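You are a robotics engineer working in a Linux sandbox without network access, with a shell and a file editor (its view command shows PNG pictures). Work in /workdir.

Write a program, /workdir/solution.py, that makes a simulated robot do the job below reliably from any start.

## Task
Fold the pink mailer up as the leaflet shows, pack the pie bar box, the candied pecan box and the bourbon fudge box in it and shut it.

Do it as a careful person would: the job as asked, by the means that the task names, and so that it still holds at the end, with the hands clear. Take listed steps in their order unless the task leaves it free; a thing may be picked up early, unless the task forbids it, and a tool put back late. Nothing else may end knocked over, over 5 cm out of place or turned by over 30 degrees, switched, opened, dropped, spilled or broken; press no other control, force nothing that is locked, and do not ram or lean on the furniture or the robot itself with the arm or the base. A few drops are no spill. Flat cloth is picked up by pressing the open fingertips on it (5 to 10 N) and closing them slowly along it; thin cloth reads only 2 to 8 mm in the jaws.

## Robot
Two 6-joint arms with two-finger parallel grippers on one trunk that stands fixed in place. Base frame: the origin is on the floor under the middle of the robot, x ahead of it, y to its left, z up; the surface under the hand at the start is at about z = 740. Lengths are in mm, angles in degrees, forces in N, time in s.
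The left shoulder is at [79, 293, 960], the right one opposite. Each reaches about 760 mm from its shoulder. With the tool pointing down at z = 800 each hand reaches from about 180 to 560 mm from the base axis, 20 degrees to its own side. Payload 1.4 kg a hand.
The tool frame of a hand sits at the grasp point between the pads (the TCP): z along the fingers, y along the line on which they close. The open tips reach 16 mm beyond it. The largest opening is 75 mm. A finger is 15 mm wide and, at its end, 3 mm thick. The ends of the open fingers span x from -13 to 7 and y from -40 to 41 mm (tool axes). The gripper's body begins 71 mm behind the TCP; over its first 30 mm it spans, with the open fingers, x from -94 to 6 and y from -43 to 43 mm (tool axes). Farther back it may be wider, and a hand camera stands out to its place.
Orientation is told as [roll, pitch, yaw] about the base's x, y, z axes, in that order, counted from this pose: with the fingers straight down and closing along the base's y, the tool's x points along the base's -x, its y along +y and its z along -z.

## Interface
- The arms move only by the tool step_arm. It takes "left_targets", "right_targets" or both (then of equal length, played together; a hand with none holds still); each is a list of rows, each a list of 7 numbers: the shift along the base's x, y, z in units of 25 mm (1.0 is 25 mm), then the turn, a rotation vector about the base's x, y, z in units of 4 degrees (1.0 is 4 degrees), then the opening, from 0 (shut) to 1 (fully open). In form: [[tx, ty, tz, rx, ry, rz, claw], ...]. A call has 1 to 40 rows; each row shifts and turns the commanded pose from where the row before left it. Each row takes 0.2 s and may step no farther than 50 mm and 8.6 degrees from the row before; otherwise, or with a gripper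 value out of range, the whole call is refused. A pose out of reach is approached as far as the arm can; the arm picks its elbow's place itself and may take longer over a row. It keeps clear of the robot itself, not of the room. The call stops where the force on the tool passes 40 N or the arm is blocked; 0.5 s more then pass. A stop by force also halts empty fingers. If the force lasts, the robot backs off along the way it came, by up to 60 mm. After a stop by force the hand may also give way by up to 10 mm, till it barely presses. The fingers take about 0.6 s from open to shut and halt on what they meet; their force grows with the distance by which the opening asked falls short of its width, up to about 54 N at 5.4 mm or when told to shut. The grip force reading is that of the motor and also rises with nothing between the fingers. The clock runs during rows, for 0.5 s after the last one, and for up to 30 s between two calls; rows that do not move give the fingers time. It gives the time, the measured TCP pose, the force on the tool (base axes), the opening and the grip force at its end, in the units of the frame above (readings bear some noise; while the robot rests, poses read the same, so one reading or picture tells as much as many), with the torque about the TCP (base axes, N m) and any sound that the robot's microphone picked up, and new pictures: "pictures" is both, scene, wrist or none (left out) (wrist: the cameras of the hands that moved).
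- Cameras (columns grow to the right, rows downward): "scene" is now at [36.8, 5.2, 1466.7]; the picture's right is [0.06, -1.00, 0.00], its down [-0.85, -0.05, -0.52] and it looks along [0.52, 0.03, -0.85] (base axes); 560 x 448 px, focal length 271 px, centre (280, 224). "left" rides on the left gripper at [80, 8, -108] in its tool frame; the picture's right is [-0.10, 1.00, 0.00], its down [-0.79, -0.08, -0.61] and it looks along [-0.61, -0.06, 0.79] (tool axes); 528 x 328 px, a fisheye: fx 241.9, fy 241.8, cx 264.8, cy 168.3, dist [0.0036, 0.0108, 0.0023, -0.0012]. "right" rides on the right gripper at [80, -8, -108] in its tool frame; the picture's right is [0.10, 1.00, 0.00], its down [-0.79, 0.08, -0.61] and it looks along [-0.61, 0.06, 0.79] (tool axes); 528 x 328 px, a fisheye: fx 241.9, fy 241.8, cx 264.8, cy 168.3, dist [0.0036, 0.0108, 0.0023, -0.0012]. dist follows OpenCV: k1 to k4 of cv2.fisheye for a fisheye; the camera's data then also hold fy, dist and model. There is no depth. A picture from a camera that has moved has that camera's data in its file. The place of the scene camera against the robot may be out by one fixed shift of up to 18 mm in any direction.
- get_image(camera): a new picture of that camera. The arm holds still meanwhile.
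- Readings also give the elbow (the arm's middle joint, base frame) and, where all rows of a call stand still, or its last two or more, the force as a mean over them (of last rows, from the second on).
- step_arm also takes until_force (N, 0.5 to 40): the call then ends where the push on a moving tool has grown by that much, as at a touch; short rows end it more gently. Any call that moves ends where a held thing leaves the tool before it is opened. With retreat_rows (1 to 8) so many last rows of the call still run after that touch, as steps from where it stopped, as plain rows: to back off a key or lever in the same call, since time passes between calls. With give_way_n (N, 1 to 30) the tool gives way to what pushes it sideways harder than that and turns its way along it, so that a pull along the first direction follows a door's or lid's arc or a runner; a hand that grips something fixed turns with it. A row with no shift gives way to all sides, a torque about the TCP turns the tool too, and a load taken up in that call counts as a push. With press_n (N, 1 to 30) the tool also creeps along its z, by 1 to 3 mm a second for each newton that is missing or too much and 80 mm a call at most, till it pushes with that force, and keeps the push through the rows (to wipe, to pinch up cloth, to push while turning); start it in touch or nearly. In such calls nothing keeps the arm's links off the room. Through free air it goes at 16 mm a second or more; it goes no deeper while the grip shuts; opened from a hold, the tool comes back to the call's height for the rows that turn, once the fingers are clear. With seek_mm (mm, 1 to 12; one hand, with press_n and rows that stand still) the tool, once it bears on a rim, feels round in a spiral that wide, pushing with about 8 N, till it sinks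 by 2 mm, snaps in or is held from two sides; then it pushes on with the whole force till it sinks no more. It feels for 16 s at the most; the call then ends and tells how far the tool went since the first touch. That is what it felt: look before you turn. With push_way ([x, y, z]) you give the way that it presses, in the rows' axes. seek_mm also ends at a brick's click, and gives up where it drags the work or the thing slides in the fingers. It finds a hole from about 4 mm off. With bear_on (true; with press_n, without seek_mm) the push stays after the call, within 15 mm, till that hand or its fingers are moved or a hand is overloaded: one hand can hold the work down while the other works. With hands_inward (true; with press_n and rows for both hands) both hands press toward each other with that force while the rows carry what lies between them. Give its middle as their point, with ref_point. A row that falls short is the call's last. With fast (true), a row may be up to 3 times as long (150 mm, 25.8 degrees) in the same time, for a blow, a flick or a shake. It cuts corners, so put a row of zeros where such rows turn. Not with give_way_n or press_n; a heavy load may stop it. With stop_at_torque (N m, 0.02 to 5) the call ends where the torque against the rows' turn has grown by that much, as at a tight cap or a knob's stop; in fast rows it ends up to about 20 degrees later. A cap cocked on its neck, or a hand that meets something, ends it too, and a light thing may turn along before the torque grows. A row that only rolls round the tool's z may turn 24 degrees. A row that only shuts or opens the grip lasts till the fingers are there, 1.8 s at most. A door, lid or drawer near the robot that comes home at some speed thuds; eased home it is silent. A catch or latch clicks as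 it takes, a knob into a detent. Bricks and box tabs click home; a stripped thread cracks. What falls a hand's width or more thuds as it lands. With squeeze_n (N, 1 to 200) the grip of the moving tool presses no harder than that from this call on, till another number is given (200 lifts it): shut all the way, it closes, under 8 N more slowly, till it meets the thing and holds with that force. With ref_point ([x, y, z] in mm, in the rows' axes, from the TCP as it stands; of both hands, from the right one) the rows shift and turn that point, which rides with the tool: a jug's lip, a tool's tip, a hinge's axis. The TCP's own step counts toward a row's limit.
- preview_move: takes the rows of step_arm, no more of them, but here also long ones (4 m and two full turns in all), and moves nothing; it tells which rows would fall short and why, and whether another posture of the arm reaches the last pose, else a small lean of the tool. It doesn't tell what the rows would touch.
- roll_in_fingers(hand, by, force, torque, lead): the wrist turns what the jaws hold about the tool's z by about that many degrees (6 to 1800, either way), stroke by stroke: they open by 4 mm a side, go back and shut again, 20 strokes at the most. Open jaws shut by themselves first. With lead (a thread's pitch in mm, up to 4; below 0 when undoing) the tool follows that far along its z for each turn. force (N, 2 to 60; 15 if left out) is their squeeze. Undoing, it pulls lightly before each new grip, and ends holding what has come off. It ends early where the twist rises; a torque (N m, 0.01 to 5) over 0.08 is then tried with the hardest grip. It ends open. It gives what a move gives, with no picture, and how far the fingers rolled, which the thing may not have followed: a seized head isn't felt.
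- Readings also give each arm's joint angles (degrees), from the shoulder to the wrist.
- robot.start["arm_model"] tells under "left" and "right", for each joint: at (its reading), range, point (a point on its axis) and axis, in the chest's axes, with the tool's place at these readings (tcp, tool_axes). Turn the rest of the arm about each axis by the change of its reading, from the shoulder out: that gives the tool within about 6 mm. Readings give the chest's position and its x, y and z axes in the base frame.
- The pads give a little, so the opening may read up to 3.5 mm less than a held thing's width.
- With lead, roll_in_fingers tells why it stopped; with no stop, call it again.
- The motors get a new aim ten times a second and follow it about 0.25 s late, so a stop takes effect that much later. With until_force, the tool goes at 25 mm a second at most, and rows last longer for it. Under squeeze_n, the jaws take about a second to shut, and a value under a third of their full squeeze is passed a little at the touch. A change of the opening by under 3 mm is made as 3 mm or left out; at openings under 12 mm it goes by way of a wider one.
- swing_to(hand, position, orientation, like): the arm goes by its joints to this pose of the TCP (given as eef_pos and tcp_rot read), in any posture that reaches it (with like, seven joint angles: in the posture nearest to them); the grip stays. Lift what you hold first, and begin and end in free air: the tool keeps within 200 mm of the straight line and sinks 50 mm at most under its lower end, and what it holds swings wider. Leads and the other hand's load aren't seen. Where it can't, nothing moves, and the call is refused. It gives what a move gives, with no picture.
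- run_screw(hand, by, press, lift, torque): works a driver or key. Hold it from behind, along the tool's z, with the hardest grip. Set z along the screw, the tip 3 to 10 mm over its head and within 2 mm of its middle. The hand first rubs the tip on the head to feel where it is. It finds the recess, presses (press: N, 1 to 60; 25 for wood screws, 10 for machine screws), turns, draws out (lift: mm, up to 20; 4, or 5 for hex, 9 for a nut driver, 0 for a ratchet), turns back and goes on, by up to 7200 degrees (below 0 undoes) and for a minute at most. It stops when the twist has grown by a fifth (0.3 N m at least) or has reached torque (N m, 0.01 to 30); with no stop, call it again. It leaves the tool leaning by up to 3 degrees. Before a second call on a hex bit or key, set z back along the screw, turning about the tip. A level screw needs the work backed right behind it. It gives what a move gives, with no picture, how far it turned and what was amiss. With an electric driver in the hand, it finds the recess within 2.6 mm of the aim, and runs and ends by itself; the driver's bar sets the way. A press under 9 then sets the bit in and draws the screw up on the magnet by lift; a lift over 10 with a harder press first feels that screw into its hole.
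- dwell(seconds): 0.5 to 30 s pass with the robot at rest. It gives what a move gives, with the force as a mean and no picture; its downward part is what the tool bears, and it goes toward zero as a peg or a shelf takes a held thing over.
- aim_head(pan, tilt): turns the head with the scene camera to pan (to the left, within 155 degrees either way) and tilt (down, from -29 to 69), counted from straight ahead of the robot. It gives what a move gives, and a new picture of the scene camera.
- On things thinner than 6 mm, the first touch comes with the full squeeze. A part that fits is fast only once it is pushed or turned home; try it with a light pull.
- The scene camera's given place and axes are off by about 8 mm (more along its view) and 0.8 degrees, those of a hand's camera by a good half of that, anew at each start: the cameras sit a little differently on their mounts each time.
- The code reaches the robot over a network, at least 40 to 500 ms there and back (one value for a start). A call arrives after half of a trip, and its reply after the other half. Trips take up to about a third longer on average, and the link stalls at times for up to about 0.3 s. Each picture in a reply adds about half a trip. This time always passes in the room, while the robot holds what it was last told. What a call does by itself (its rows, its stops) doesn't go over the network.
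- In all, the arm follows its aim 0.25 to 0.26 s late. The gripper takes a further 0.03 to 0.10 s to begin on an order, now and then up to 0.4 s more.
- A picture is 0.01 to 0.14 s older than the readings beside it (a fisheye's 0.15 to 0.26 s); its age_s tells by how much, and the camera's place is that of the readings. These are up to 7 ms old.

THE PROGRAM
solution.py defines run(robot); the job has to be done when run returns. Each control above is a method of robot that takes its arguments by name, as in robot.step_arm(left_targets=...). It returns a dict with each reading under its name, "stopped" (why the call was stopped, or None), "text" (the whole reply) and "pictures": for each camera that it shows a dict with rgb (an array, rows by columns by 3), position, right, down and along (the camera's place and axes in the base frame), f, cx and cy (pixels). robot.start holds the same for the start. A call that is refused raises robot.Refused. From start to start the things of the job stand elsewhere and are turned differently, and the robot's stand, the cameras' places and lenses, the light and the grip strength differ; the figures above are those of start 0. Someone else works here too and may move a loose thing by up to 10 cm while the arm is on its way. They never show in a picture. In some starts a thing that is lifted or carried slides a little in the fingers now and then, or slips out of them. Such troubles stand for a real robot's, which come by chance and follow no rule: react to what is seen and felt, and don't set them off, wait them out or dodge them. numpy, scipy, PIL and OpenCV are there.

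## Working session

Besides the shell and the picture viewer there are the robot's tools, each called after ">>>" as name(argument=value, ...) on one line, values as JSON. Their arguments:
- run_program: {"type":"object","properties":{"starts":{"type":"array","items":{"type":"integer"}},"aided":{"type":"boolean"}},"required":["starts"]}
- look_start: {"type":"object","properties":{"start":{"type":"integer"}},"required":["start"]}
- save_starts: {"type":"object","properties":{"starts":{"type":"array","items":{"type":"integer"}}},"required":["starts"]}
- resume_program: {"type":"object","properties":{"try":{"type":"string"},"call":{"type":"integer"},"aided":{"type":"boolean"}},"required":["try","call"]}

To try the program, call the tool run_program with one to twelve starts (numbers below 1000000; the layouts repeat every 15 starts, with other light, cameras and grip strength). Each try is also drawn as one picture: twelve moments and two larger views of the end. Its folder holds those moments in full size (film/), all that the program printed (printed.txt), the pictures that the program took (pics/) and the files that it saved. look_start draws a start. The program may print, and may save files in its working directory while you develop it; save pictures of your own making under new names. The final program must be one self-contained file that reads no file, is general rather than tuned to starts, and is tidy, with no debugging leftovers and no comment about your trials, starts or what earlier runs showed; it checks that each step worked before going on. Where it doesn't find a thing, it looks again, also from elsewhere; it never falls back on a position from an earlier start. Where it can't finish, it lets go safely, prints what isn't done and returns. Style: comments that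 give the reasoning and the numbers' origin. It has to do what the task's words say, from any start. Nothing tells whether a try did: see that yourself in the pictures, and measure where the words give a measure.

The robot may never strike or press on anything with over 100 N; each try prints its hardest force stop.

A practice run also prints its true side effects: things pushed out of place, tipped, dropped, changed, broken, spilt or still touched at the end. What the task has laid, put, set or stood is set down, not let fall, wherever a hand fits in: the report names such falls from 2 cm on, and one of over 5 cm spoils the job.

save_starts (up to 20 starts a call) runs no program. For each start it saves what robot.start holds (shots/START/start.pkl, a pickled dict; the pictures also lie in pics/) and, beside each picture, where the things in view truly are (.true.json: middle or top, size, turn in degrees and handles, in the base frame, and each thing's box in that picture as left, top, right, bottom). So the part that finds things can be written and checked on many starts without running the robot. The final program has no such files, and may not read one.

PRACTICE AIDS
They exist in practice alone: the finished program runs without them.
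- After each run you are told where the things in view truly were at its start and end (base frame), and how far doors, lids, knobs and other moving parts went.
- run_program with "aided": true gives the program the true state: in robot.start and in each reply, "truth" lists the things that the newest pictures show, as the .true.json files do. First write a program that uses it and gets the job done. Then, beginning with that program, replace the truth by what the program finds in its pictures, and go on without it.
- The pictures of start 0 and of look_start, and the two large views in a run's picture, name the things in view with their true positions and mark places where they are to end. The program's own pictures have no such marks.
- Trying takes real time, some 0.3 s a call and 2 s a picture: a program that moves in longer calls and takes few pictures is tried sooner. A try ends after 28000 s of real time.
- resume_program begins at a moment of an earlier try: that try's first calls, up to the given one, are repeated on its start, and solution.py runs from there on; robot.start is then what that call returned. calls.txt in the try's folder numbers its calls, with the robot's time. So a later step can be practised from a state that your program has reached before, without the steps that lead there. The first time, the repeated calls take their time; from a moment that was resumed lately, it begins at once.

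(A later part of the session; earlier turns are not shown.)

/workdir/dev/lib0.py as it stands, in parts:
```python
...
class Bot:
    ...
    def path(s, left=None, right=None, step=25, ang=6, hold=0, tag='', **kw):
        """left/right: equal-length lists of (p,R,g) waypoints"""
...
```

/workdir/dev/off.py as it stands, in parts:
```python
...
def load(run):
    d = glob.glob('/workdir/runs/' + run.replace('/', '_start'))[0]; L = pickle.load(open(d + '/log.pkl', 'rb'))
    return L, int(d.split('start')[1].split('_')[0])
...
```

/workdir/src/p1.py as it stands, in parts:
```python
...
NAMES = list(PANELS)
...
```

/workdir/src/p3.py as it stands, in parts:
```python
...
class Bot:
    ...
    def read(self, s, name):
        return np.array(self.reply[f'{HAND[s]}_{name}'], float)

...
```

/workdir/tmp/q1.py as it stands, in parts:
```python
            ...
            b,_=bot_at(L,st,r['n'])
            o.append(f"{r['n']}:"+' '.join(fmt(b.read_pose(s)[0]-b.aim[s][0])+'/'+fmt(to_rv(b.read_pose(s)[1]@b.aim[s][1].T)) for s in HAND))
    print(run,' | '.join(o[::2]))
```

```bash
cd /workdir; for s in 9 10 13 0; do echo "--- $s"; ./eq 081/$s | cut -c1-200; done
```

```text
--- 9
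36 park['piebar'] [412,-146,53]  | .97 
42 drag [349,-51,7]  | .96 
47 drag [352,8,-53]  | .93 
52 drag [385,28,-89]  | .94 
64 prise_lid [384,31,-88] li6 | .94 
78 crease_tuck [383,30,-88] tu59 | .95 
87 crease_front [383,32,-88] fr10 ba10 | .91 
102 raise_walls [383,38,-88] li0 tu46 fr85 ba96 Lfe-34 Lbe-36 Rfe-34 Rbe-36 | .81  Lbe+21 Rbe+23
108 carry [423,3,-15]  | .94 
115 carry [434,-1,0]  | .96 
125 fold_ear[1,-1] [441,-5,-4] Lfe89 | .93 
135 fold_ear[1,1] [446,-1,-4] Lbe83 | .93 
145 fold_ear[-1,-1] [455,8,2] Rfe90 | .95  Rfe-7
151 carry [436,-1,0]  | .95 
160 fold_ear[-1,1] [438,-3,0] Rbe87 | .95 
167 crease_side[-1] [439,-2,1] Rou22 | .94 
188 roll_side[-1] [440,3,2] fr89 ba88 Rbe90 Rou90 Rto82 Rin97 | .90  Rto+7 Rin-8
195 crease_side[1] [438,5,2] Lou22 | .94  Rto+7 Rin-7
216 roll_side[1] [439,2,2] Lbe90 Lou90 Lto81 Lin98 | .86  Lou+7 Lto+23 Lin-8 Rto+7 Rin-7
222 carry [381,2,4]  | .94  Lin-8 Rin-6
233 fold_wing[1] [381,2,4] li-4 ba91 Lwi99 | .95  Lwi+6 Lin-8
240 carry [383,-4,-4]  | .92  Lwi+6 Lin-8
250 fold_wing[-1] [380,-1,-4] Rwi99 | .93 e[3,0,-0] Lwi+6
262 open_lid [384,-1,-4] li-26 | .90 e[3,-0,-0]
272 pack['piebar'] [384,-1,-4]  | .90 e[3,0,-0]
283 pack['candiedpecan'] [384,-1,-4]  | .90 e[3,-1,-0] Rin+9
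293 pack['candiedpecan'] [384,-1,-4]  | .89 e[3,-0,-0] Rin+10
297 spread [384,-1,-4]  | .90 e[3,-0,-0] Rin+10
301 spread [384,-1,-4]  | .90 e[3,-0,-0]
312 pack['bourbonfudge'] [384,-1,-4]  | .90 e[3,-1,-0]
318 carry [392,28,-59]  | .93 
324 carry [401,34,-85]  | .87 
334 shut [402,36,-87] li23 tu68 | .90 
342 shut [393,38,-90] li15 tu55 | .87 e[3,0,1] Lin-7
353 shut [395,43,-92] li18 tu66 | .88 e[3,0,0] Lin-7
372 shutFAILED [378,53,-94] li22 | .93 e[3,-0,1] Lin-6 Rto+8
380 carryFAILED [381,40,-99] li26 tu69 Lto84 | .87 e[3,-0,1]
388 carryFAILED [383,8,-107]  | .93  Rto+7
396 carryFAILED [382,-28,-114]  | .95  Rto+7
404 carryFAILED [379,-58,-118] Lin95 | .90  Rou+9 Rto+8
412 carryFAILED [374,-97,-126]  | .94  Lto+13
420 carryFAILED [374,-97,-126] li52 tu56 | .78 e[-5,20,2] ba+19 li-26 tu+24 Lwi+8 Rwi+15 Rto+8
--- 10
37 park['candiedpecan'] [403,2,-5]  | .99 
42 drag [410,33,-69]  | .92 
48 drag [408,29,-91]  | .88 
60 prise_lid [408,30,-91] li5 | .88 
74 crease_tuck [406,26,-90] tu58 | .91 
83 crease_front [407,29,-90] fr16 | .94 
101 raise_wallsFAILED [405,16,-89] fr92 Lfe-31 Rfe-31 | .92 
116 raise_walls [406,23,-89] li0 tu45 fr95 Lfe-36 Rfe-36 ba92 Lbe-24 Rbe-24 | .84 
122 carry [395,-17,-31] tu57 | .92  tu-9
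128 carry [437,-1,-1]  | .91  tu-12
138 fold_ear[1,-1] [444,-10,-8] Lfe86 Rfe-32 | .97 
144 carry [436,1,0]  | .93 
153 fold_ear[1,1] [439,3,0] Lbe82 | .92 
162 fold_ear[-1,-1] [449,14,7] Rfe89 | .90  Rfe-7
169 carry [440,5,2]  | .93  Rfe-7
178 fold_ear[-1,1] [441,3,2] Rbe83 | .93  Rfe-7
185 crease_side[-1] [441,4,2] Rou21 | .93 
212 roll_side[-1] [440,8,3] fr90 ba83 Rbe90 Rou52 Rto35 Rin73 | .90  Rto+19 Rin+17
240 roll_side[-1] [440,10,3]  | .88  Rto+48 Rin+17
267 roll_side[-1] [439,11,4]  | .87  Rto+62 Rin+16
295 roll_side[-1] [438,13,4]  | .87  Rto+63 Rin+16
--- 13
44 park['bourbonfudge'] [452,54,-34]  | .98 
50 drag [445,49,-89]  | .93 
55 drag [413,39,-91]  | .94 
67 prise_lid [412,40,-91] li5 | .92 
82 crease_tuck [412,38,-91] tu55 | .93 
92 crease_front [413,40,-90] fr16 | .94 
108 raise_walls [413,55,-90] li0 tu43 fr95 ba87 Lfe-38 Lbe-12 Rfe-38 Rbe-12 | .87  tu+11
114 carry [435,17,-14]  | .95 
121 carry [439,7,1]  | .91 
130 fold_ear[1,-1] [447,-4,-7] Lfe85 Rfe-34 | .95 
136 carry [436,7,1]  | .94 
147 fold_ear[1,1] [435,6,1] Lbe84 | .94 
156 fold_ear[-1,-1] [448,15,9] Rfe91 | .90  Rfe-9
163 carry [438,9,2]  | .94  Rfe-8
173 fold_ear[-1,1] [439,8,2] Rbe83 | .94  Rfe-8
180 crease_side[-1] [439,8,3] Rou20 | .94  Rfe-6
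202 roll_side[-1]FAILED [443,10,4] fr88 ba77 Rbe89 Rou51 Rto27 Rin59 | .82  Rfe-11 Rou+24 Rto-19 Rin-58
218 fold_ear[-1,1]FAILED [448,31,8]  | .75  Lou+29 Rto+9
224 carry [438,10,2]  | .91  Rto+8
252 roll_side[-1] [437,9,2] ba83 Rto34 Rin73 | .79  Rto+50 Rin+18
280 roll_side[-1] [437,9,2]  | .78  Rto+55 Rin+17
308 roll_side[-1] [438,9,3]  | .80  Rto+56 Rin+16
--- 0
45 park['piebar'] [470,28,-144]  | .94 
50 drag [413,26,-95]  | .94 
63 prise_lid [413,27,-95] li6 | .91 e[-1,-3,0]
76 crease_tuck [410,25,-95] tu57 | .91 
86 crease_front [411,27,-94] fr16 | .91 
102 raise_walls [413,33,-94] li0 tu45 fr95 ba93 Lfe-38 Lbe-29 Rfe-38 Rbe-29 | .73  li+64 tu+68 Lbe+14 Rbe+14
108 carry [405,-21,-33] tu57 | .91  tu-12
116 carryFAILED [542,53,-18]  | .80  fr-8 tu+12 Lfe+8 Rfe+8
122 carry [448,-7,-1]  | .90 
131 fold_ear[1,-1] [458,-17,-10] Lfe85 Rfe-34 | .95 
137 carry [441,-9,-2]  | .91 
146 fold_ear[1,1] [444,-7,-2] Lbe85 | .93  Lbe+8
155 fold_ear[-1,-1] [455,3,6] Rfe90 | .86  Rfe-7
161 carry [443,-10,0]  | .90  Rfe-7
170 fold_ear[-1,1] [443,-11,0] Rbe85 | .93 
177 crease_side[-1] [444,-12,0] Rou22 | .92 
206 roll_side[-1] [447,-7,1] fr89 ba86 Rbe90 Rou90 Rto78 Rin101 | .91  Rto+11 Rin-12
213 crease_side[1] [444,-6,0] Lou20 | .85 
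232 roll_side[1] [444,-7,-1] ba89 Lfe90 Lbe90 Lou90 Lto82 Lin98 | .81  Lto+9 Lin-7
238 carry [394,-11,2]  | .93  Lto+10 Lin-7
248 fold_wing[1] [394,-11,2] li-3 tu48 Lwi99 | .90  Lou+7 Lto+9 Lin-7
255 carry [392,-11,-5]  | .90  Lou+7 Lto+9 Lin-8
265 fold_wing[-1] [392,-10,-5] Rwi98 | .87  Lou+9 Lto+9 Lin-9
275 open_lid [399,-11,-6] li-24 tu44 | .83  Lou+7 Lto+9 Lin-9
285 pack['piebar'] [399,-11,-6]  | .83  Lou+7 Lto+9 Lin-10
296 pack['candiedpecan'] [399,-11,-6]  | .86  Lwi+6 Lou+7 Lto+9 Lin-10 Rto+13
306 pack['candiedpecan'] [399,-11,-6]  | .87  Lou+7 Lto+10 Rin+16
316 pack['candiedpecan'] [399,-11,-6]  | .78  Lou+7
320 spread [399,-11,-6]  | .76  Lou+8
330 pack['bourbonfudge'] [399,-11,-6]  | .76  Lou+8
336 carry [400,20,-61] Rin104 | .91  li-6 Lou+8
342 carry [406,29,-86] Rto57 Rin86 | .88  Rto+14 Rin+17
352 shut [410,37,-89] li17 tu63 Rou60 Rto47 Rin70 | .66  Rto+9 Rin+16
368 shutFAILED [412,46,-93] li21 tu67 Rto42 Rin76 | .83  Rto+11 Rin-7
383 shutFAILED [414,56,-97]  | .88  Rto+10 Rin-9
389 carry [409,37,-89] li14 tu55 Rto45 Rin73 | .75  li+12 tu+12 Lwi+7
405 shutFAILED [407,51,-92] li19 tu68 Rou57 Rto40 Rin79 | .82  Rto+7
```

```bash
cd /workdir; ./tr 081/9 318 362 400 | sed -E 's/ (Lfe|Rfe|Lbe|Rbe|Lou|Rou|Lin|Rin)-?[0-9]+//g' | cut -c1-200
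```

```text
318 survey:805 l[-193,113,218]F[-0,1,0]w0 r[247,-151,219]F[-0,-0,0]w0 M[392,28,-59] fr90 ba89 li-25 tu46 Lwi99 Lto82 Rwi99 Rto82
== 318 carry[] M[392,28,-59] fr90 ba89 li-25 tu46 Lwi99 Lto82 Rwi99 Rto82 | m0.93 e[2,-0,1]
318   packed pie T[3,56,13,-4]t0[6,55,-1] can T[4,-52,13,4]t0[2,-51,5] bou T[4,2,13,0]t0[1,7,1]
319 seize:1057 l[-56,46,120]F[-2,-1,0]w40
320 seize:1058 l[-60,44,44]F[-2,-1,2]w40
321 seize:1059 l[-61,45,43]F[0,1,2]w3
322 carry:1086 l[-37,78,43]F[-4,-2,-0]w3
323 let_go:1066 l[-52,46,122]F[2,3,-2]w40
324 survey:805 l[-218,6,220]F[0,0,-2]w0 r[293,-37,219]F[-0,-1,-1]w0 M[401,34,-85] fr91 ba90 li-24 tu46 Lwi99 Lto82 Rwi99 Rto83
== 324 carry[] M[401,34,-85] fr91 ba90 li-24 tu46 Lwi99 Lto82 Rwi99 Rto83 | m0.87 e[2,0,-0]
324   packed pie T[4,57,13,-4]t0[6,55,-1] can T[2,-52,13,4]t0[2,-51,5] bou T[3,3,13,0]t0[1,7,1]
325 shut:1471 r[82,17,38]F[1,-2,3]w0
326 shut:1472 r[68,19,38]F[2,-0,2]w0 M[401,35,-85] fr91 ba90 li-24 Lwi99 Lto82 Rwi99 Rto83
327 shut:1475 l[155,17,243]F[-1,0,1]w67
328 shut:1477 l[4,19,164]F[-1,-2,5]w52 M[401,35,-85] ba91 li24 tu107 Lwi99 Lto82 Rwi99 Rto83
329 shut:1478 l[-16,22,114]F[-5,-1,3]w53 M[402,34,-86] fr91 ba90 li45 tu116 Rwi99 Rto83
329 scan M[399,38,-85] li49
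330 shut:1483 l[-11,24,92]F[-6,-3,11]w66 M[403,33,-86] fr91 ba90 li52 tu116 Rwi99 Rto83
331 shut:1484 l[-11,27,91]F[-2,-3,10]w74 M[403,33,-86] fr91 ba91 li47 tu116 Rwi99 Rto83
332 shut:1485 l[-8,23,89]F[-6,-6,33]w75 M[404,33,-87] fr91 ba90 li42 tu116 Rwi99 Rto83
333 shut:1489 l[-5,23,236]F[-1,-0,-1]w73 r[162,19,107]F[-1,1,-1]w0
334 survey:805 l[-215,-2,221]F[-0,-2,-1]w0 r[294,-29,218]F[-0,-1,-2]w0 M[402,36,-87] fr91 ba90 li23 tu68 Lwi98 Lto82 Rwi99 Rto83
== 334 shut M[402,36,-87] fr91 ba90 li23 tu68 Lwi98 Lto82 Rwi99 Rto83 | m0.90 e[2,1,1]
334   packed pie T[3,57,13,-4]t0[6,55,-1] can T[3,-53,13,5]t0[2,-51,5] bou T[3,3,13,0]t0[1,7,1]
335 shut:1471 r[81,18,39]F[0,-1,0]w0
336 shut:1472 r[66,20,39]F[2,-2,1]w0 M[402,36,-87] fr91 ba90 li23 Lwi98 Lto82 Rwi99 Rto83
337 shut:1475 l[15,21,193]F[-1,0,3]w48
338 shut:1477 l[-3,19,157]F[-3,-1,3]w51 M[402,37,-87] fr91 ba90 li29 tu104 Lwi98 Lto82 Rwi99 Rto83
339 shut:1478 l[1,23,123]F[-3,-2,12]w54 M[403,37,-88] fr91 ba89 li31 tu116 Lto83 Rwi99 Rto83
339 scan M[400,40,-87] li28
340 shut:1487 l[54,15,225]F[-3,-3,-3]w74
341 shut:1489 l[55,18,254]F[1,2,1]w74 r[162,19,108]F[-0,-0,-1]w0
342 survey:805 l[-212,-3,221]F[-0,2,1]w0 r[297,-5,219]F[-0,0,-0]w0 M[393,38,-90] fr90 ba89 li15 tu55 Lwi98 Lto83 Rwi99 Rto83
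== 342 shut M[393,38,-90] fr90 ba89 li15 tu55 Lwi98 Lto83 Rwi99 Rto83 | m0.87 e[3,0,1]
342   packed pie T[2,58,13,-3]t0[6,55,-1] can T[4,-53,13,5]t0[2,-51,5] bou T[3,3,13,1]t0[1,7,1]
343 shut:1471 r[83,16,37]F[2,-2,2]w0
344 shut:1472 r[68,20,38]F[1,-2,-0]w0 M[393,38,-90] fr90 ba90 li15 Lwi98 Lto83 Rwi99 Rto83
345 shut:1475 l[39,18,212]F[-2,-4,-1]w46
346 shut:1477 l[-2,19,158]F[-3,-3,2]w51 M[393,38,-90] fr90 ba90 li32 tu105 Lwi98 Lto83 Rwi99 Rto83
347 shut:1478 l[-16,21,114]F[-5,-2,6]w52 M[394,37,-90] fr90 ba90 li46 tu116 Rwi99 Rto83
347 scan M[392,42,-89] li49
348 shut:1483 l[-5,24,95]F[-7,-2,14]w64 M[395,37,-90]t2 fr90 ba89 li49 tu116 Rwi99 Rto83
349 shut:1484 l[-0,28,92]F[1,-3,10]w74 M[396,39,-91] fr90 ba91 li33 tu110 Rwi99 Rto83
350 shut:1485 l[3,25,88]F[-1,-4,32]w75 M[397,39,-91] fr90 ba90 li27 tu116 Rwi99 Rto83
351 shut:1489 l[5,26,237]F[-3,-3,-1]w73 r[163,18,108]F[0,0,-2]w0
352 survey:805 l[-208,-12,221]F[1,-2,-1]w0 r[305,3,220]F[0,1,-2]w0 M[395,43,-92] fr90 ba90 li18 tu66 Lwi98 Lto83 Rwi99 Rto83
353 survey:823
== 353 shut M[395,43,-92] fr90 ba90 li18 tu66 Lwi98 Lto83 Rwi99 Rto83 | m0.88 e[3,0,0]
353   packed pie T[3,58,13,-4]t0[6,55,-1] can T[4,-54,13,4]t0[2,-51,5] bou T[4,3,13,0]t0[1,7,1]
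354 shut:1471 r[80,17,39]F[1,-3,3]w0
355 shut:1472 r[67,22,37]F[1,-1,2]w0 M[395,46,-93] fr90 ba90 li18 Lwi98 Lto83 Rwi99 Rto83
356 shut:1475 l[27,19,202]F[-1,0,1]w47
357 shut:1477 l[-2,20,159]F[-1,1,3]w53 M[395,46,-93] fr90 ba90 li32 tu103 Lwi98 Lto83 Rwi99 Rto83
358 shut:1478 l[-17,20,110]F[-4,-1,4]w54 M[395,46,-93] fr90 ba90 li51 tu116 Rwi99 Rto83
358 scan M[394,47,-92] li49
359 shut:1483 l[-11,24,88]F[-6,-3,10]w68 M[396,45,-94] fr90 ba90 li53 tu116 Rwi99 Rto83
360 shut:1484 l[-6,26,91]F[-2,-5,14]w74 M[397,45,-94] fr90 ba91 li42 tu116 Rwi99 Rto83
361 shut:1485 l[4,26,98]F[-5,-3,16]w75 r[68,24,34]F[2,-0,1]w0 M[397,45,-94]t1 fr90 ba89 li38 tu116 Rwi99 Rto83 stopped in row 9 (left hand): the force on the tool passed its limit at 40 N (the reading
362 withdraw:837 l[4,25,99]F[-4,-4,13]w75
```

```bash
cd /workdir; cat m.py; ./m.py 081/9 325-333s c=4 crop=190,130,390,300 f=1.2
```

```text
#!/usr/bin/env python3
# usage: m.py RUN 12r 13l 14-20s ... [c=3] [f=1.0] [crop=x0,y0,x1,y1]   (numbers: calls in log.pkl)
import sys,glob,pickle,cv2,numpy as np
d=glob.glob('/workdir/runs/'+sys.argv[1].replace('/','_start'))[0]; cols=3; f=1.; crop=None; out='a'; P=[]
L=pickle.load(open(d+'/log.pkl','rb'))
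def dec(p):
    im=p['rgb']
    return cv2.imdecode(im,1) if im.ndim==1 else im[:,:,::-1].copy()
for a in sys.argv[2:]:
    if a.startswith('c='): cols=int(a[2:])
    elif a.startswith('f='): f=float(a[2:])
    elif a.startswith('o='): out=a[2:]
    elif a.startswith('crop='): crop=list(map(int,a[5:].split(',')))
    else:
        num=a.rstrip('rls'); lo,hi=(map(int,num.split('-')) if '-' in num else (int(num),)*2)
        for i,r in enumerate(L):
            n=r.get('n',i+1)
            for ch in a[len(num):]:
                cam={'r':'right','l':'left','s':'scene'}[ch]
                if lo<=n<=hi and cam in (r.get('pictures') or {}): P.append((f"{n}{ch} {r.get('tag','')}",dec(r['pictures'][cam])))
ims=[]
for name,im in P:
    if im.shape[0]==328: im=cv2.rotate(im,cv2.ROTATE_180)
    else:
        c=crop or (140,110,420,330); im=im[c[1]:c[3],c[0]:c[2]]
    s=528*f/im.shape[1]; im=cv2.resize(im,None,fx=s,fy=s,interpolation=cv2.INTER_CUBIC if s>1 else cv2.INTER_AREA)
    cv2.putText(im,name,(4,16),0,.55,(0,255,255),2); ims.append(im)
rows=[]; W=ims[0].shape[1]
for k in range(0,len(ims),cols):
    r=ims[k:k+cols]; H=max(i.shape[0] for i in r); row=np.zeros((H,W*cols,3),np.uint8)
    for j,i in enumerate(r): row[:i.shape[0],j*W:j*W+min(W,i.shape[1])]=i[:,:W]
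    rows.append(row)
cv2.imwrite(f'/workdir/tmp/{out}.png',np.vstack(rows))
```

View /workdir/tmp/a.png

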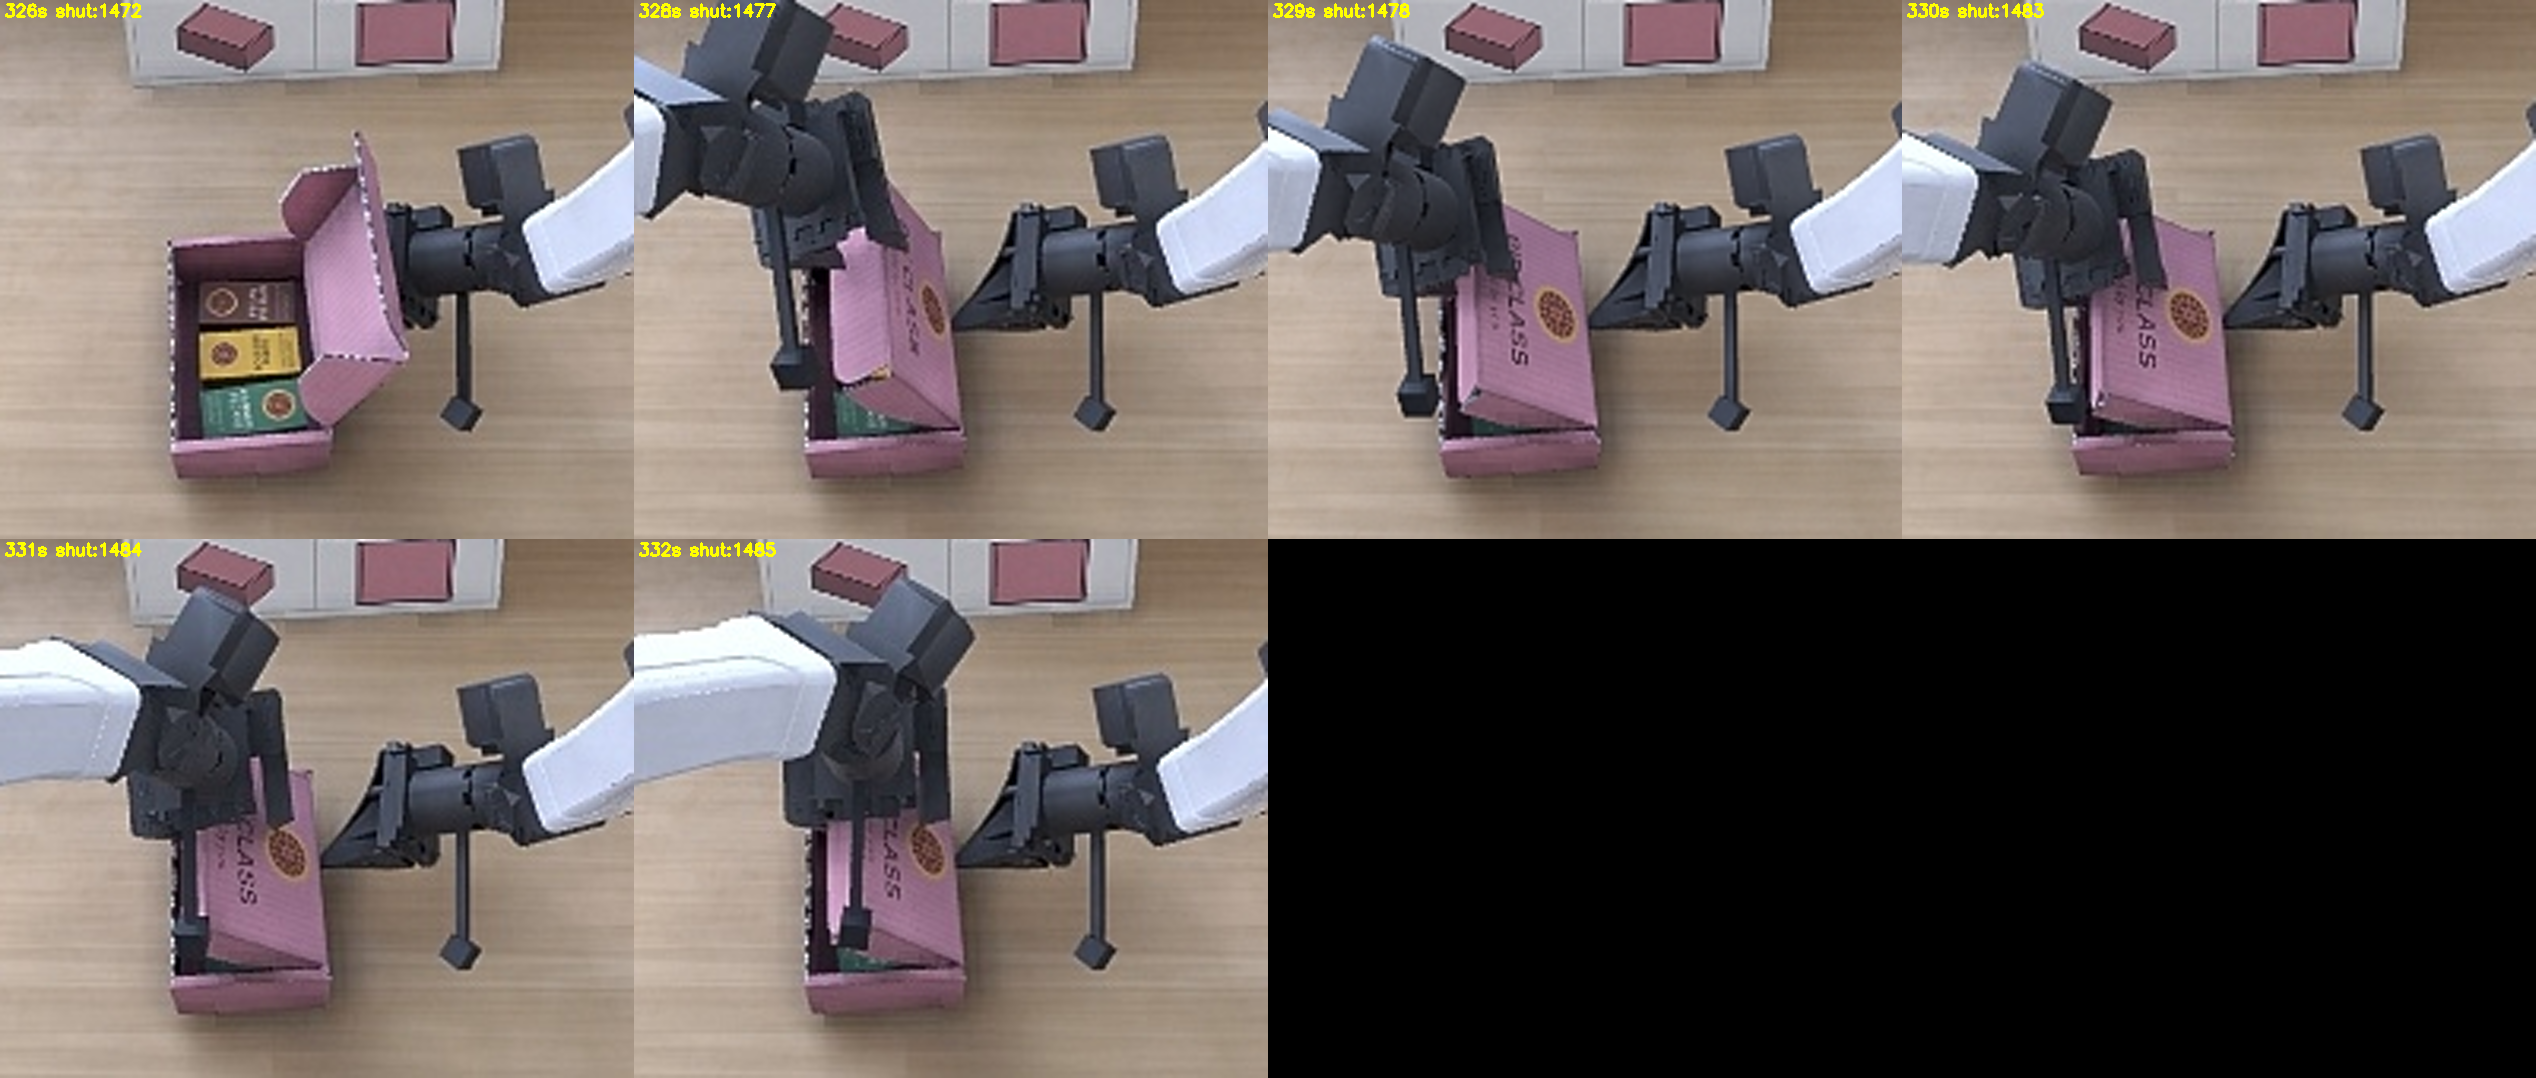

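```bash
cd /workdir; D='Lfe|Lbe|Lou|Lin|Lto|li|tu|Lwi|Rwi'; echo 9; ./trs 081/9 168 188 'roll' "$D" 170; echo 10;  ./trs 081/10 186 212 'roll' "$D" 170; echo 0; ./trs 081/0 178 206 'roll' "$D" 170; echo 13; ./trs 081/13 181 196 'roll' "$D" 170
```

```text
9
172 roll_side:1336 r[-8,-214,15]F[2,-2,-4]w0
173 roll_side:1337 r[-6,-124,74]F[-1,-2,-0]w65 M[438,-3,1] fr88 ba83 Rfe90 Rbe90 Rou90 Rto4 Rin4
174 roll_side:1339 r[-7,-87,78]F[-4,-8,4]w65 M[440,2,2] fr88 ba83 Rfe94 Rbe91 Rou90 Rto35 Rin12
175 roll_side:1340 l[-64,41,40]F[-0,2,2]w2 r[-0,-85,54]F[0,-2,1]w48 M[441,4,3] fr88 ba83 Rfe100 Rbe95 Rou91 Rto79 Rin20 STOP 10 : held
176 roll_side:1340 l[-66,43,38]F[-0,5,20]w2 r[-3,-84,52]F[-0,-6,2]w50 M[441,5,3] fr88 ba84 Rfe97 Rbe94 Rou91 Rto82 Rin19
177 roll_side:1341 l[-64,45,40]F[0,2,3]w2 r[5,-79,24]F[-0,-1,2]w41 STOP 9 : held
178 roll_side:1341 l[-65,47,37]F[-2,5,21]w2 r[3,-77,22]F[3,-3,3]w41
179 roll_side:1346 r[-5,-86,14]F[-1,-4,4]w36 M[441,5,3] fr89 ba86 Rfe90 Rbe90 Rou89 Rto97 Rin57
180 roll_side:1347 r[-6,-100,13]F[3,1,-0]w9 M[441,4,3] fr89 ba86 Rfe90 Rbe90 Rou90 Rto70 Rin110
181 roll_side:1348 r[-8,-97,32]F[0,0,-1]w16
182 roll_side:1349 r[-11,-102,33]F[2,2,-1]w9 M[440,4,2] fr89 ba86 Rfe90 Rbe90 Rou90 Rto78 Rin102
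183 roll_side:1351 r[-12,-103,21]F[-1,-0,16]w9 M[440,4,2] fr89 ba88 Rfe90 Rbe90 Rou90 Rto81 Rin99 heard: click, click
184 roll_side:1356 r[-41,-189,149]F[2,2,-0]w0
== 188 roll_side[-1] M[440,3,2] fr89 ba88 Rfe90 Rbe90 Rou90 Rto82 Rin97 | m0.90 e[2,-1,1] Rto+7 Rin-8
10
190 roll_side:1336 r[-8,-213,14]F[1,-1,-1]w0
191 roll_side:1337 r[-5,-122,75]F[0,-2,0]w65 M[440,2,2] fr88 Rfe90 Rbe89 Rou89 Rto5 Rin4
192 roll_side:1339 r[-8,-85,78]F[-2,-8,3]w65 M[441,6,3] fr88 Rfe98 Rbe93 Rou91 Rto33 Rin13
193 roll_side:1340 r[-4,-81,56]F[-3,-7,5]w51 M[444,12,5] fr88 ba80 Rfe112 Rbe100 Rou91 Rto70 Rin19
194 roll_side:1341 r[3,-74,24]F[-2,-5,5]w42
195 roll_side:1346 r[-6,-85,15]F[1,-3,3]w35 M[444,12,5] fr88 ba81 Rfe90 Rbe89 Rou89 Rto58 Rin96
196 roll_side:1347 r[-4,-100,14]F[-1,-0,-2]w9 M[441,10,3] fr89 ba83 Rfe90 Rbe90 Rou90 Rto61 Rin119
197 roll_side:1348 r[-6,-93,31]F[0,0,-3]w17
198 roll_side:1349 r[-7,-100,32]F[1,3,-1]w8 M[441,9,3]t1 fr90 ba83 Rfe90 Rbe90 Rou90 Rto59 Rin120
199 roll_side:1351 r[-9,-101,21]F[-4,-1,22]w9 M[441,9,3] fr90 ba83 Rfe90 Rbe90 Rou90 Rto61 Rin118
200 roll_side:1348 r[-6,-94,33]F[1,2,-4]w15
201 roll_side:1349 r[-7,-101,33]F[-2,-0,0]w8 M[440,9,3] fr90 ba83 Rfe90 Rbe90 Rou90 Rto59 Rin121
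202 roll_side:1351 r[-11,-102,23]F[-7,-1,27]w9 M[440,9,3] fr90 ba83 Rfe90 Rbe90 Rou90 Rto61 Rin118
203 roll_side:1348 r[-7,-94,33]F[-1,1,-2]w18
204 roll_side:1349 r[-8,-100,33]F[-1,3,-4]w8 M[440,8,3]t1 fr90 ba83 Rfe90 Rbe90 Rou90 Rto58 Rin122
205 roll_side:1351 r[-9,-101,22]F[-5,-1,21]w9 M[440,8,3] fr90 ba83 Rfe90 Rbe90 Rou90 Rto62 Rin118
206 roll_side:1348 r[-7,-93,33]F[-0,1,-1]w18
207 roll_side:1349 r[-7,-100,32]F[2,1,-0]w8 M[440,8,3]t1 fr90 ba83 Rfe90 Rbe90 Rou90 Rto57 Rin122
208 roll_side:1351 r[-10,-101,25]F[-7,-2,26]w8 M[440,8,3] fr90 ba83 Rfe90 Rbe90 Rou90 Rto60 Rin119
209 roll_side:1356 r[-40,-188,151]F[0,0,-2]w0
== 212 roll_side[-1] M[440,8,3] fr90 ba83 Rfe89 Rbe90 Rou52 Rto35 Rin73 | m0.90 e[2,-1,1] Rto+19 Rin+17
0
182 roll_side:1336 r[-9,-212,17]F[1,-0,2]w0
183 roll_side:1337 r[-11,-122,75]F[2,-1,-1]w65 M[445,-13,0] fr88 Rfe90 Rbe90 Rou90 Rto4 Rin4
184 roll_side:1339 r[-11,-85,78]F[-3,-10,5]w65 M[446,-9,1] fr88 ba79 Rfe104 Rbe93 Rou91 Rto33 Rin13
185 roll_side:1340 r[-5,-82,56]F[-2,-9,5]w50 M[449,-3,2] fr88 ba81 Rfe112 Rbe99 Rou91 Rto72 Rin19
186 roll_side:1341 l[-64,48,40]F[-0,1,2]w2 r[6,-76,37]F[-2,-1,2]w46 STOP 6 : held
187 roll_side:1341 l[-66,49,37]F[1,3,19]w2 r[3,-76,22]F[-0,-5,6]w41
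188 roll_side:1346 r[-8,-85,15]F[1,-3,5]w36 M[450,-3,2] fr88 ba83 Rfe90 Rbe92 Rou90 Rto74 Rin79
189 roll_side:1347 r[-8,-102,14]F[1,1,0]w8 M[448,-5,1] fr88 ba83 Rfe90 Rbe90 Rou90 Rto70 Rin110
190 roll_side:1348 r[-7,-95,31]F[-2,-2,-2]w14
191 roll_side:1349 r[-13,-103,32]F[4,3,1]w8 M[448,-5,1] fr89 ba83 Rfe90 Rbe90 Rou90 Rto68 Rin112
192 roll_side:1351 r[-15,-102,22]F[-3,-0,22]w9 M[448,-6,1] fr89 ba84 Rfe90 Rbe90 Rou90 Rto72 Rin108
193 roll_side:1348 r[-9,-94,31]F[2,1,-2]w17
194 roll_side:1349 r[-14,-102,31]F[-0,-0,0]w8 M[447,-6,1] fr89 ba84 Rfe90 Rbe90 Rou90 Rto67 Rin113
195 roll_side:1351 r[-18,-104,21]F[-6,-1,28]w9 M[447,-6,1] fr89 ba84 Rfe90 Rbe90 Rou90 Rto74 Rin106
196 roll_side:1348 r[-8,-96,31]F[0,0,-2]w17
197 roll_side:1349 r[-12,-101,31]F[-1,-0,0]w8 M[447,-6,1] fr89 ba84 Rfe90 Rbe90 Rou90 Rto75 Rin105
198 roll_side:1351 r[-14,-103,22]F[-3,0,19]w9 M[447,-6,1] fr89 ba84 Rfe90 Rbe90 Rou90 Rto79 Rin101
199 roll_side:1348 r[-8,-96,31]F[1,-0,-2]w17
200 roll_side:1349 r[-13,-101,32]F[-0,0,-0]w8 M[447,-7,1] fr89 ba84 Rfe90 Rbe90 Rou90 Rto77 Rin103
201 roll_side:1351 r[-17,-103,22]F[-7,-1,29]w9 M[447,-7,1] fr89 ba86 Rfe90 Rbe90 Rou90 Rto80 Rin101 heard: click, click
202 roll_side:1356 r[-40,-188,150]F[-1,1,-1]w0
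== 206 roll_side[-1] M[447,-7,1] fr89 ba86 Rfe90 Rbe90 Rou90 Rto78 Rin101 | m0.91 e[-0,0,-0] Rto+11 Rin-12
13
185 roll_side:1336 r[-7,-213,13]F[1,-0,-1]w0
186 roll_side:1337 r[-10,-121,74]F[2,-3,-1]w62 M[440,6,3] fr88 ba74 Rfe90 Rbe89 Rou89 Rto5 Rin4
187 roll_side:1339 r[-12,-83,77]F[-3,-10,7]w66 M[442,9,4] fr88 ba74 Rfe108 Rbe94 Rou91 Rto33 Rin13
188 roll_side:1340 l[-68,46,40]F[0,2,3]w3 r[-4,-82,53]F[0,-3,2]w49 M[443,12,5] fr88 ba75 Rfe104 Rbe97 Rou91 Rto47 Rin55 STOP 9 : held
189 roll_side:1340 l[-69,48,38]F[1,3,17]w3 r[-5,-80,52]F[-1,-8,8]w49 M[443,12,5] fr88 ba75 Rfe104 Rbe97 Rou91 Rto47 Rin55
190 roll_side:1341 r[5,-77,29]F[-10,-12,30]w43
191 roll_side:1346 l[-67,47,40]F[1,3,2]w3 r[0,-83,33]F[-5,-4,13]w39 M[445,12,5] fr88 ba77 Rfe91 Rbe89 Rou89 Rto30 Rin109 STOP 4 : F passed its limit at 41 N (the readings
```

```bash
cd /workdir; for s in 9 10 13 0; do echo "--- $s"; grep '^==' runs/081_start$s/trace.txt | grep -E 'raise|ear|crease_side|carry' | head -12 | sed -E 's/ (tu|li)-?[0-9]+//g; s/\|.*//' | cut -c1-110; done; ./trs 081/13 93 108 'raise' 'Lfe|Rfe|Lbe|Rbe' 150;  ./trs 081/9 88 102 'raise' 'Lfe|Rfe|Lbe|Rbe' 150
```

```text
--- 9
== 102 raise_walls M[383,38,-88] fr85 ba96 Lfe-34 Lbe-36 Rfe-34 Rbe-36 
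== 108 carry[] M[423,3,-15] fr85 ba96 Lfe-34 Lbe-36 Rfe-34 Rbe-36 
== 115 carry[] M[434,-1,0] fr85 ba96 Lfe-34 Lbe-36 Rfe-34 Rbe-36 
== 125 fold_ear[1, -1] M[441,-5,-4] fr85 ba96 Lfe89 Lbe-36 Rfe-32 Rbe-36 
== 135 fold_ear[1, 1] M[446,-1,-4] fr85 ba96 Lfe89 Lbe83 Rfe-32 Rbe-36 
== 145 fold_ear[-1, -1] M[455,8,2] fr85 ba96 Lfe88 Lbe83 Rfe90 Rbe-36 
== 151 carry[] M[436,-1,0] fr85 ba96 Lfe88 Lbe83 Rfe90 Rbe-36 
== 160 fold_ear[-1, 1] M[438,-3,0] fr85 ba96 Lfe88 Lbe83 Rfe90 Rbe87 
== 167 crease_side[-1] M[439,-2,1] fr85 ba96 Lfe88 Lbe83 Rfe89 Rbe87 Rou22 
== 195 crease_side[1] M[438,5,2] fr89 ba88 Lfe88 Lbe83 Lou22 Rfe90 Rbe90 Rou90 Rto82 Rin97 
== 222 carry[] M[381,2,4] fr90 ba89 Lfe90 Lbe90 Lou90 Lto81 Lin98 Rfe90 Rbe90 Rou90 Rto82 Rin97 
== 240 carry[] M[383,-4,-4] fr90 ba91 Lfe90 Lbe90 Lwi99 Lou90 Lto81 Lin98 Rfe90 Rbe90 Rou90 Rto82 Rin97 
--- 10
== 101 raise_walls FAILED M[405,16,-89] fr92 Lfe-31 Rfe-31 
== 116 raise_walls M[406,23,-89] fr95 ba92 Lfe-36 Lbe-24 Rfe-36 Rbe-24 
== 122 carry[] M[395,-17,-31] fr95 ba92 Lfe-36 Lbe-24 Rfe-36 Rbe-24 
== 128 carry[] M[437,-1,-1] fr95 ba92 Lfe-36 Lbe-24 Rfe-36 Rbe-24 
== 138 fold_ear[1, -1] M[444,-10,-8] fr95 ba92 Lfe86 Lbe-24 Rfe-32 Rbe-24 
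== 144 carry[] M[436,1,0] fr95 ba92 Lfe86 Lbe-24 Rfe-32 Rbe-24 
== 153 fold_ear[1, 1] M[439,3,0] fr95 ba92 Lfe86 Lbe82 Rfe-32 Rbe-24 
== 162 fold_ear[-1, -1] M[449,14,7] fr95 ba92 Lfe86 Lbe82 Rfe89 Rbe-24 
== 169 carry[] M[440,5,2] fr95 ba92 Lfe86 Lbe82 Rfe89 Rbe-24 
== 178 fold_ear[-1, 1] M[441,3,2] fr95 ba92 Lfe86 Lbe82 Rfe89 Rbe83 
== 185 crease_side[-1] M[441,4,2] fr95 ba92 Lfe86 Lbe82 Rfe88 Rbe83 Rou21 
--- 13
== 108 raise_walls M[413,55,-90] fr95 ba87 Lfe-38 Lbe-12 Rfe-38 Rbe-12 
== 114 carry[] M[435,17,-14] fr95 ba87 Lfe-38 Lbe-12 Rfe-38 Rbe-12 
== 121 carry[] M[439,7,1] fr95 ba87 Lfe-38 Lbe-12 Rfe-38 Rbe-12 
== 130 fold_ear[1, -1] M[447,-4,-7] fr95 ba87 Lfe85 Lbe-12 Rfe-34 Rbe-12 
== 136 carry[] M[436,7,1] fr95 ba87 Lfe85 Lbe-12 Rfe-34 Rbe-12 
== 147 fold_ear[1, 1] M[435,6,1] fr95 ba87 Lfe85 Lbe84 Rfe-34 Rbe-12 
== 156 fold_ear[-1, -1] M[448,15,9] fr95 ba87 Lfe85 Lbe84 Rfe91 Rbe-12 
== 163 carry[] M[438,9,2] fr95 ba87 Lfe85 Lbe84 Rfe91 Rbe-12 
== 173 fold_ear[-1, 1] M[439,8,2] fr95 ba87 Lfe85 Lbe84 Rfe91 Rbe83 
== 180 crease_side[-1] M[439,8,3] fr95 ba87 Lfe85 Lbe84 Rfe90 Rbe83 Rou20 
== 218 fold_ear[-1, 1] FAILED M[448,31,8] fr88 ba77 Lfe85 Lbe83 Rfe90 Rbe89 Rou51 Rto26 Rin58 
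== 224 carry[] M[438,10,2] fr88 ba77 Lfe85 Lbe83 Rfe90 Rbe89 Rou51 Rto26 Rin58 
--- 0
== 102 raise_walls M[413,33,-94] fr95 ba93 Lfe-38 Lbe-29 Rfe-38 Rbe-29 
== 108 carry[] M[405,-21,-33] fr95 ba93 Lfe-38 Lbe-29 Rfe-38 Rbe-29 
== 116 carry[] FAILED M[542,53,-18] fr94 ba93 Lfe-38 Lbe-29 Rfe-38 Rbe-29 
== 122 carry[] M[448,-7,-1] fr94 ba93 Lfe-38 Lbe-29 Rfe-38 Rbe-29 
== 131 fold_ear[1, -1] M[458,-17,-10] fr94 ba93 Lfe85 Lbe-29 Rfe-34 Rbe-29 
== 137 carry[] M[441,-9,-2] fr94 ba93 Lfe85 Lbe-29 Rfe-34 Rbe-29 
== 146 fold_ear[1, 1] M[444,-7,-2] fr94 ba93 Lfe85 Lbe85 Rfe-34 Rbe-29 
== 155 fold_ear[-1, -1] M[455,3,6] fr94 ba93 Lfe85 Lbe85 Rfe90 Rbe-29 
== 161 carry[] M[443,-10,0] fr94 ba93 Lfe85 Lbe85 Rfe90 Rbe-29 
== 170 fold_ear[-1, 1] M[443,-11,0] fr94 ba93 Lfe85 Lbe85 Rfe90 Rbe85 
== 177 crease_side[-1] M[444,-12,0] fr94 ba93 Lfe85 Lbe85 Rfe88 Rbe84 Rou22 
== 213 crease_side[1] M[444,-6,0] fr89 ba86 Lfe84 Lbe84 Lou20 Rfe90 Rbe90 Rou90 Rto78 Rin101 
93 raise_walls:1237 l[-136,24,65]F[1,-1,1]w44 r[59,-16,69]F[1,-2,0]w0
97 raise_walls:1239 l[-102,23,23]F[0,2,-2]w44
98 raise_walls:1240 l[-20,24,35]F[-5,-2,11]w0
99 raise_walls:1241 l[-17,23,20]F[2,-0,14]w0
100 raise_walls:1242 l[-19,24,22]F[3,2,5]w0
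101 raise_walls:1244 r[245,-1,7]F[1,2,-3]w0
102 raise_walls:1246 r[80,-3,89]F[4,-2,2]w0
103 raise_walls:1247 r[28,-3,29]F[7,1,15]w0
104 raise_walls:1249 l[-221,6,99]F[1,-3,-0]w0
105 raise_walls:1250 r[18,-4,20]F[4,0,20]w0
106 raise_walls:1251 r[158,-1,103]F[-1,-0,-2]w0
== 108 raise_walls M[413,55,-90] fr95 ba87 tu43 | m0.87 e[0,1,0] tu+11
88 raise_walls:1237 l[-136,22,66]F[-0,1,1]w44 r[57,-17,73]F[1,-2,1]w0
92 raise_walls:1239 l[-104,24,24]F[-2,-1,0]w44
93 raise_walls:1240 l[-22,24,33]F[-6,0,11]w0
94 raise_walls:1241 l[-19,23,20]F[0,-1,14]w0
95 raise_walls:1242 l[-21,25,21]F[1,3,4]w0
96 raise_walls:1244 r[246,-0,7]F[1,2,-2]w0
97 raise_walls:1246 r[80,-2,92]F[4,-2,2]w0
98 raise_walls:1247 r[20,-0,39]F[11,-1,23]w0
99 raise_walls:1249 l[-221,7,99]F[1,-1,-1]w0
100 raise_walls:1250 r[9,-2,23]F[1,1,16]w0
101 raise_walls:1251 r[157,0,104]F[-1,-1,-2]w0
== 102 raise_walls M[383,38,-88] fr85 ba96 tu46 | m0.81 e[1,-1,1] Lbe+21 Rbe+23
```

```bash
cd /workdir; python3 - <<'P'
import pickle
L=pickle.load(open('runs/081_start13/log.pkl','rb'))
for r in L:
    if r['n'] in (108,130,147,173,180,186,202) and r.get('truth'):
        print(r['n'],[(t['name'][12:],t.get('now')) for t in r['truth'] if 'wall' in t['name'] or 'back' in t['name']])
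r=[r for r in L if r['n']==147][0]
print([t for t in r['truth'] if t['name'].endswith('back wall')])
P
grep -n "fold_ear" runs/081_start13/trace.txt | head -12 | cut -c1-150
```

```text
108 [('front wall', 94.9), ('back wall', 86.8), ('right back ear', -12.1), ('right outer wall', 0.1), ('right wall top', -0.1)]
130 [('right inner wall', -0.0), ('right wall top', -0.1), ('left inner wall', -0.0), ('right back ear', -12.1), ('right outer wall', 0.1), ('left wall top', -0.1)]
147 [('right inner wall', -0.0), ('left inner wall', -0.0), ('right wall top', -0.1), ('left wall top', -0.1), ('left back ear', 83.9), ('right outer wall', 0.1), ('left outer wall', 0.0)]
173 [('right inner wall', -0.0), ('left inner wall', -0.0), ('right wall top', -0.1), ('left wall top', -0.1), ('left back ear', 83.7), ('right outer wall', 0.3), ('right back ear', 83.2)]
180 [('right inner wall', 1.3), ('right wall top', 1.2), ('left inner wall', -0.0), ('left wall top', -0.1), ('right outer wall', 20.1), ('left back ear', 83.7), ('left outer wall', 0.1)]
186 [('right wall top', 4.7), ('right inner wall', 4.1), ('front wall', 88.4), ('right outer wall', 88.7), ('right back ear', 89.1), ('left outer wall', 0.1), ('left back ear', 83.7), ('left wall top', -0.1), ('back wall', 74.4)]
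202 [('right inner wall', 58.9), ('right wall top', 26.8), ('left inner wall', -0.0), ('left wall top', -0.1), ('right outer wall', 51.4), ('left back ear', 83.6), ('left outer wall', 0.1)]
[]
141:126 fold_ear:1277 l[-125,134,14]F[1,1,3]w0
142:127 fold_ear:1278 l[-34,66,23]F[6,4,-1]w0
143:128 fold_ear:1279 l[0,200,106]F[-0,-1,-0]w0
146:== 130 fold_ear[1, -1] M[447,-4,-7] fr95 ba87 tu43 Lfe85 Lbe-12 Rfe-34 Rbe-12 | m0.95 e[-1,-0,-0]
158:141 fold_ear:1277 l[106,142,14]F[-4,-1,1]w0
159:142 fold_ear:1278 l[47,58,24]F[-3,1,2]w0
160:143 fold_ear:1279 l[1,199,104]F[-0,-0,-2]w0
165:== 147 fold_ear[1, 1] M[435,6,1] fr95 ba87 tu43 Lfe85 Lbe84 Rfe-34 Rbe-12 | m0.94 e[-0,1,0]
170:152 fold_ear:1277 r[-122,-135,14]F[-1,-1,1]w0
171:153 fold_ear:1278 r[-41,-64,24]F[4,-1,-0]w0
172:154 fold_ear:1279 r[0,-200,107]F[-1,1,-1]w0
175:== 156 fold_ear[-1, -1] M[448,15,9] fr95 ba87 tu43 Lfe85 Lbe84 Rfe91 Rbe-12 | m0.90 e[-2,1,0] Rfe-9
```

```bash
cd /workdir; cat > dev/st.py <<'P'
import pickle,sys,glob
# st.py RUN/START a b idx... : my own estimates from the snapshots
sys.path.insert(0,'/workdir'); exec(open('/workdir/src/p1.py').read())
L=pickle.load(open(glob.glob('/workdir/runs/'+sys.argv[1].replace('/','_start'))[0]+'/log.pkl','rb'))
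o=[]
for r in L:
    if 'snap' in r and int(sys.argv[2])<=r['n']<=int(sys.argv[3]):
        s=pickle.loads(r['snap'])['state']; o.append(f"{r['n']}:"+'/'.join(f"{s[2+NAMES.index(n)]:.0f}" for n in sys.argv[4:]))
print(*o)
P
for s in 9 10 13 0; do python3 dev/st.py 081/$s 100 190 front back; done
```

```text
102:85/92 108:85/92 115:85/92 125:82/90 135:82/82 145:77/82 151:77/82 160:77/83 167:77/82 188:89/88
101:94/1 116:93/92 122:93/90 128:92/92 138:82/85 144:83/85 153:83/79 162:78/80 169:78/80 178:77/78 185:78/78
108:94/87 114:93/83 121:92/83 130:83/80 136:83/81 147:82/76 156:78/76 163:78/76 173:78/75 180:78/75
102:96/88 108:97/90 116:86/94 122:86/94 131:83/87 137:85/87 146:83/82 155:78/83 161:78/83 170:78/80 177:79/80
```

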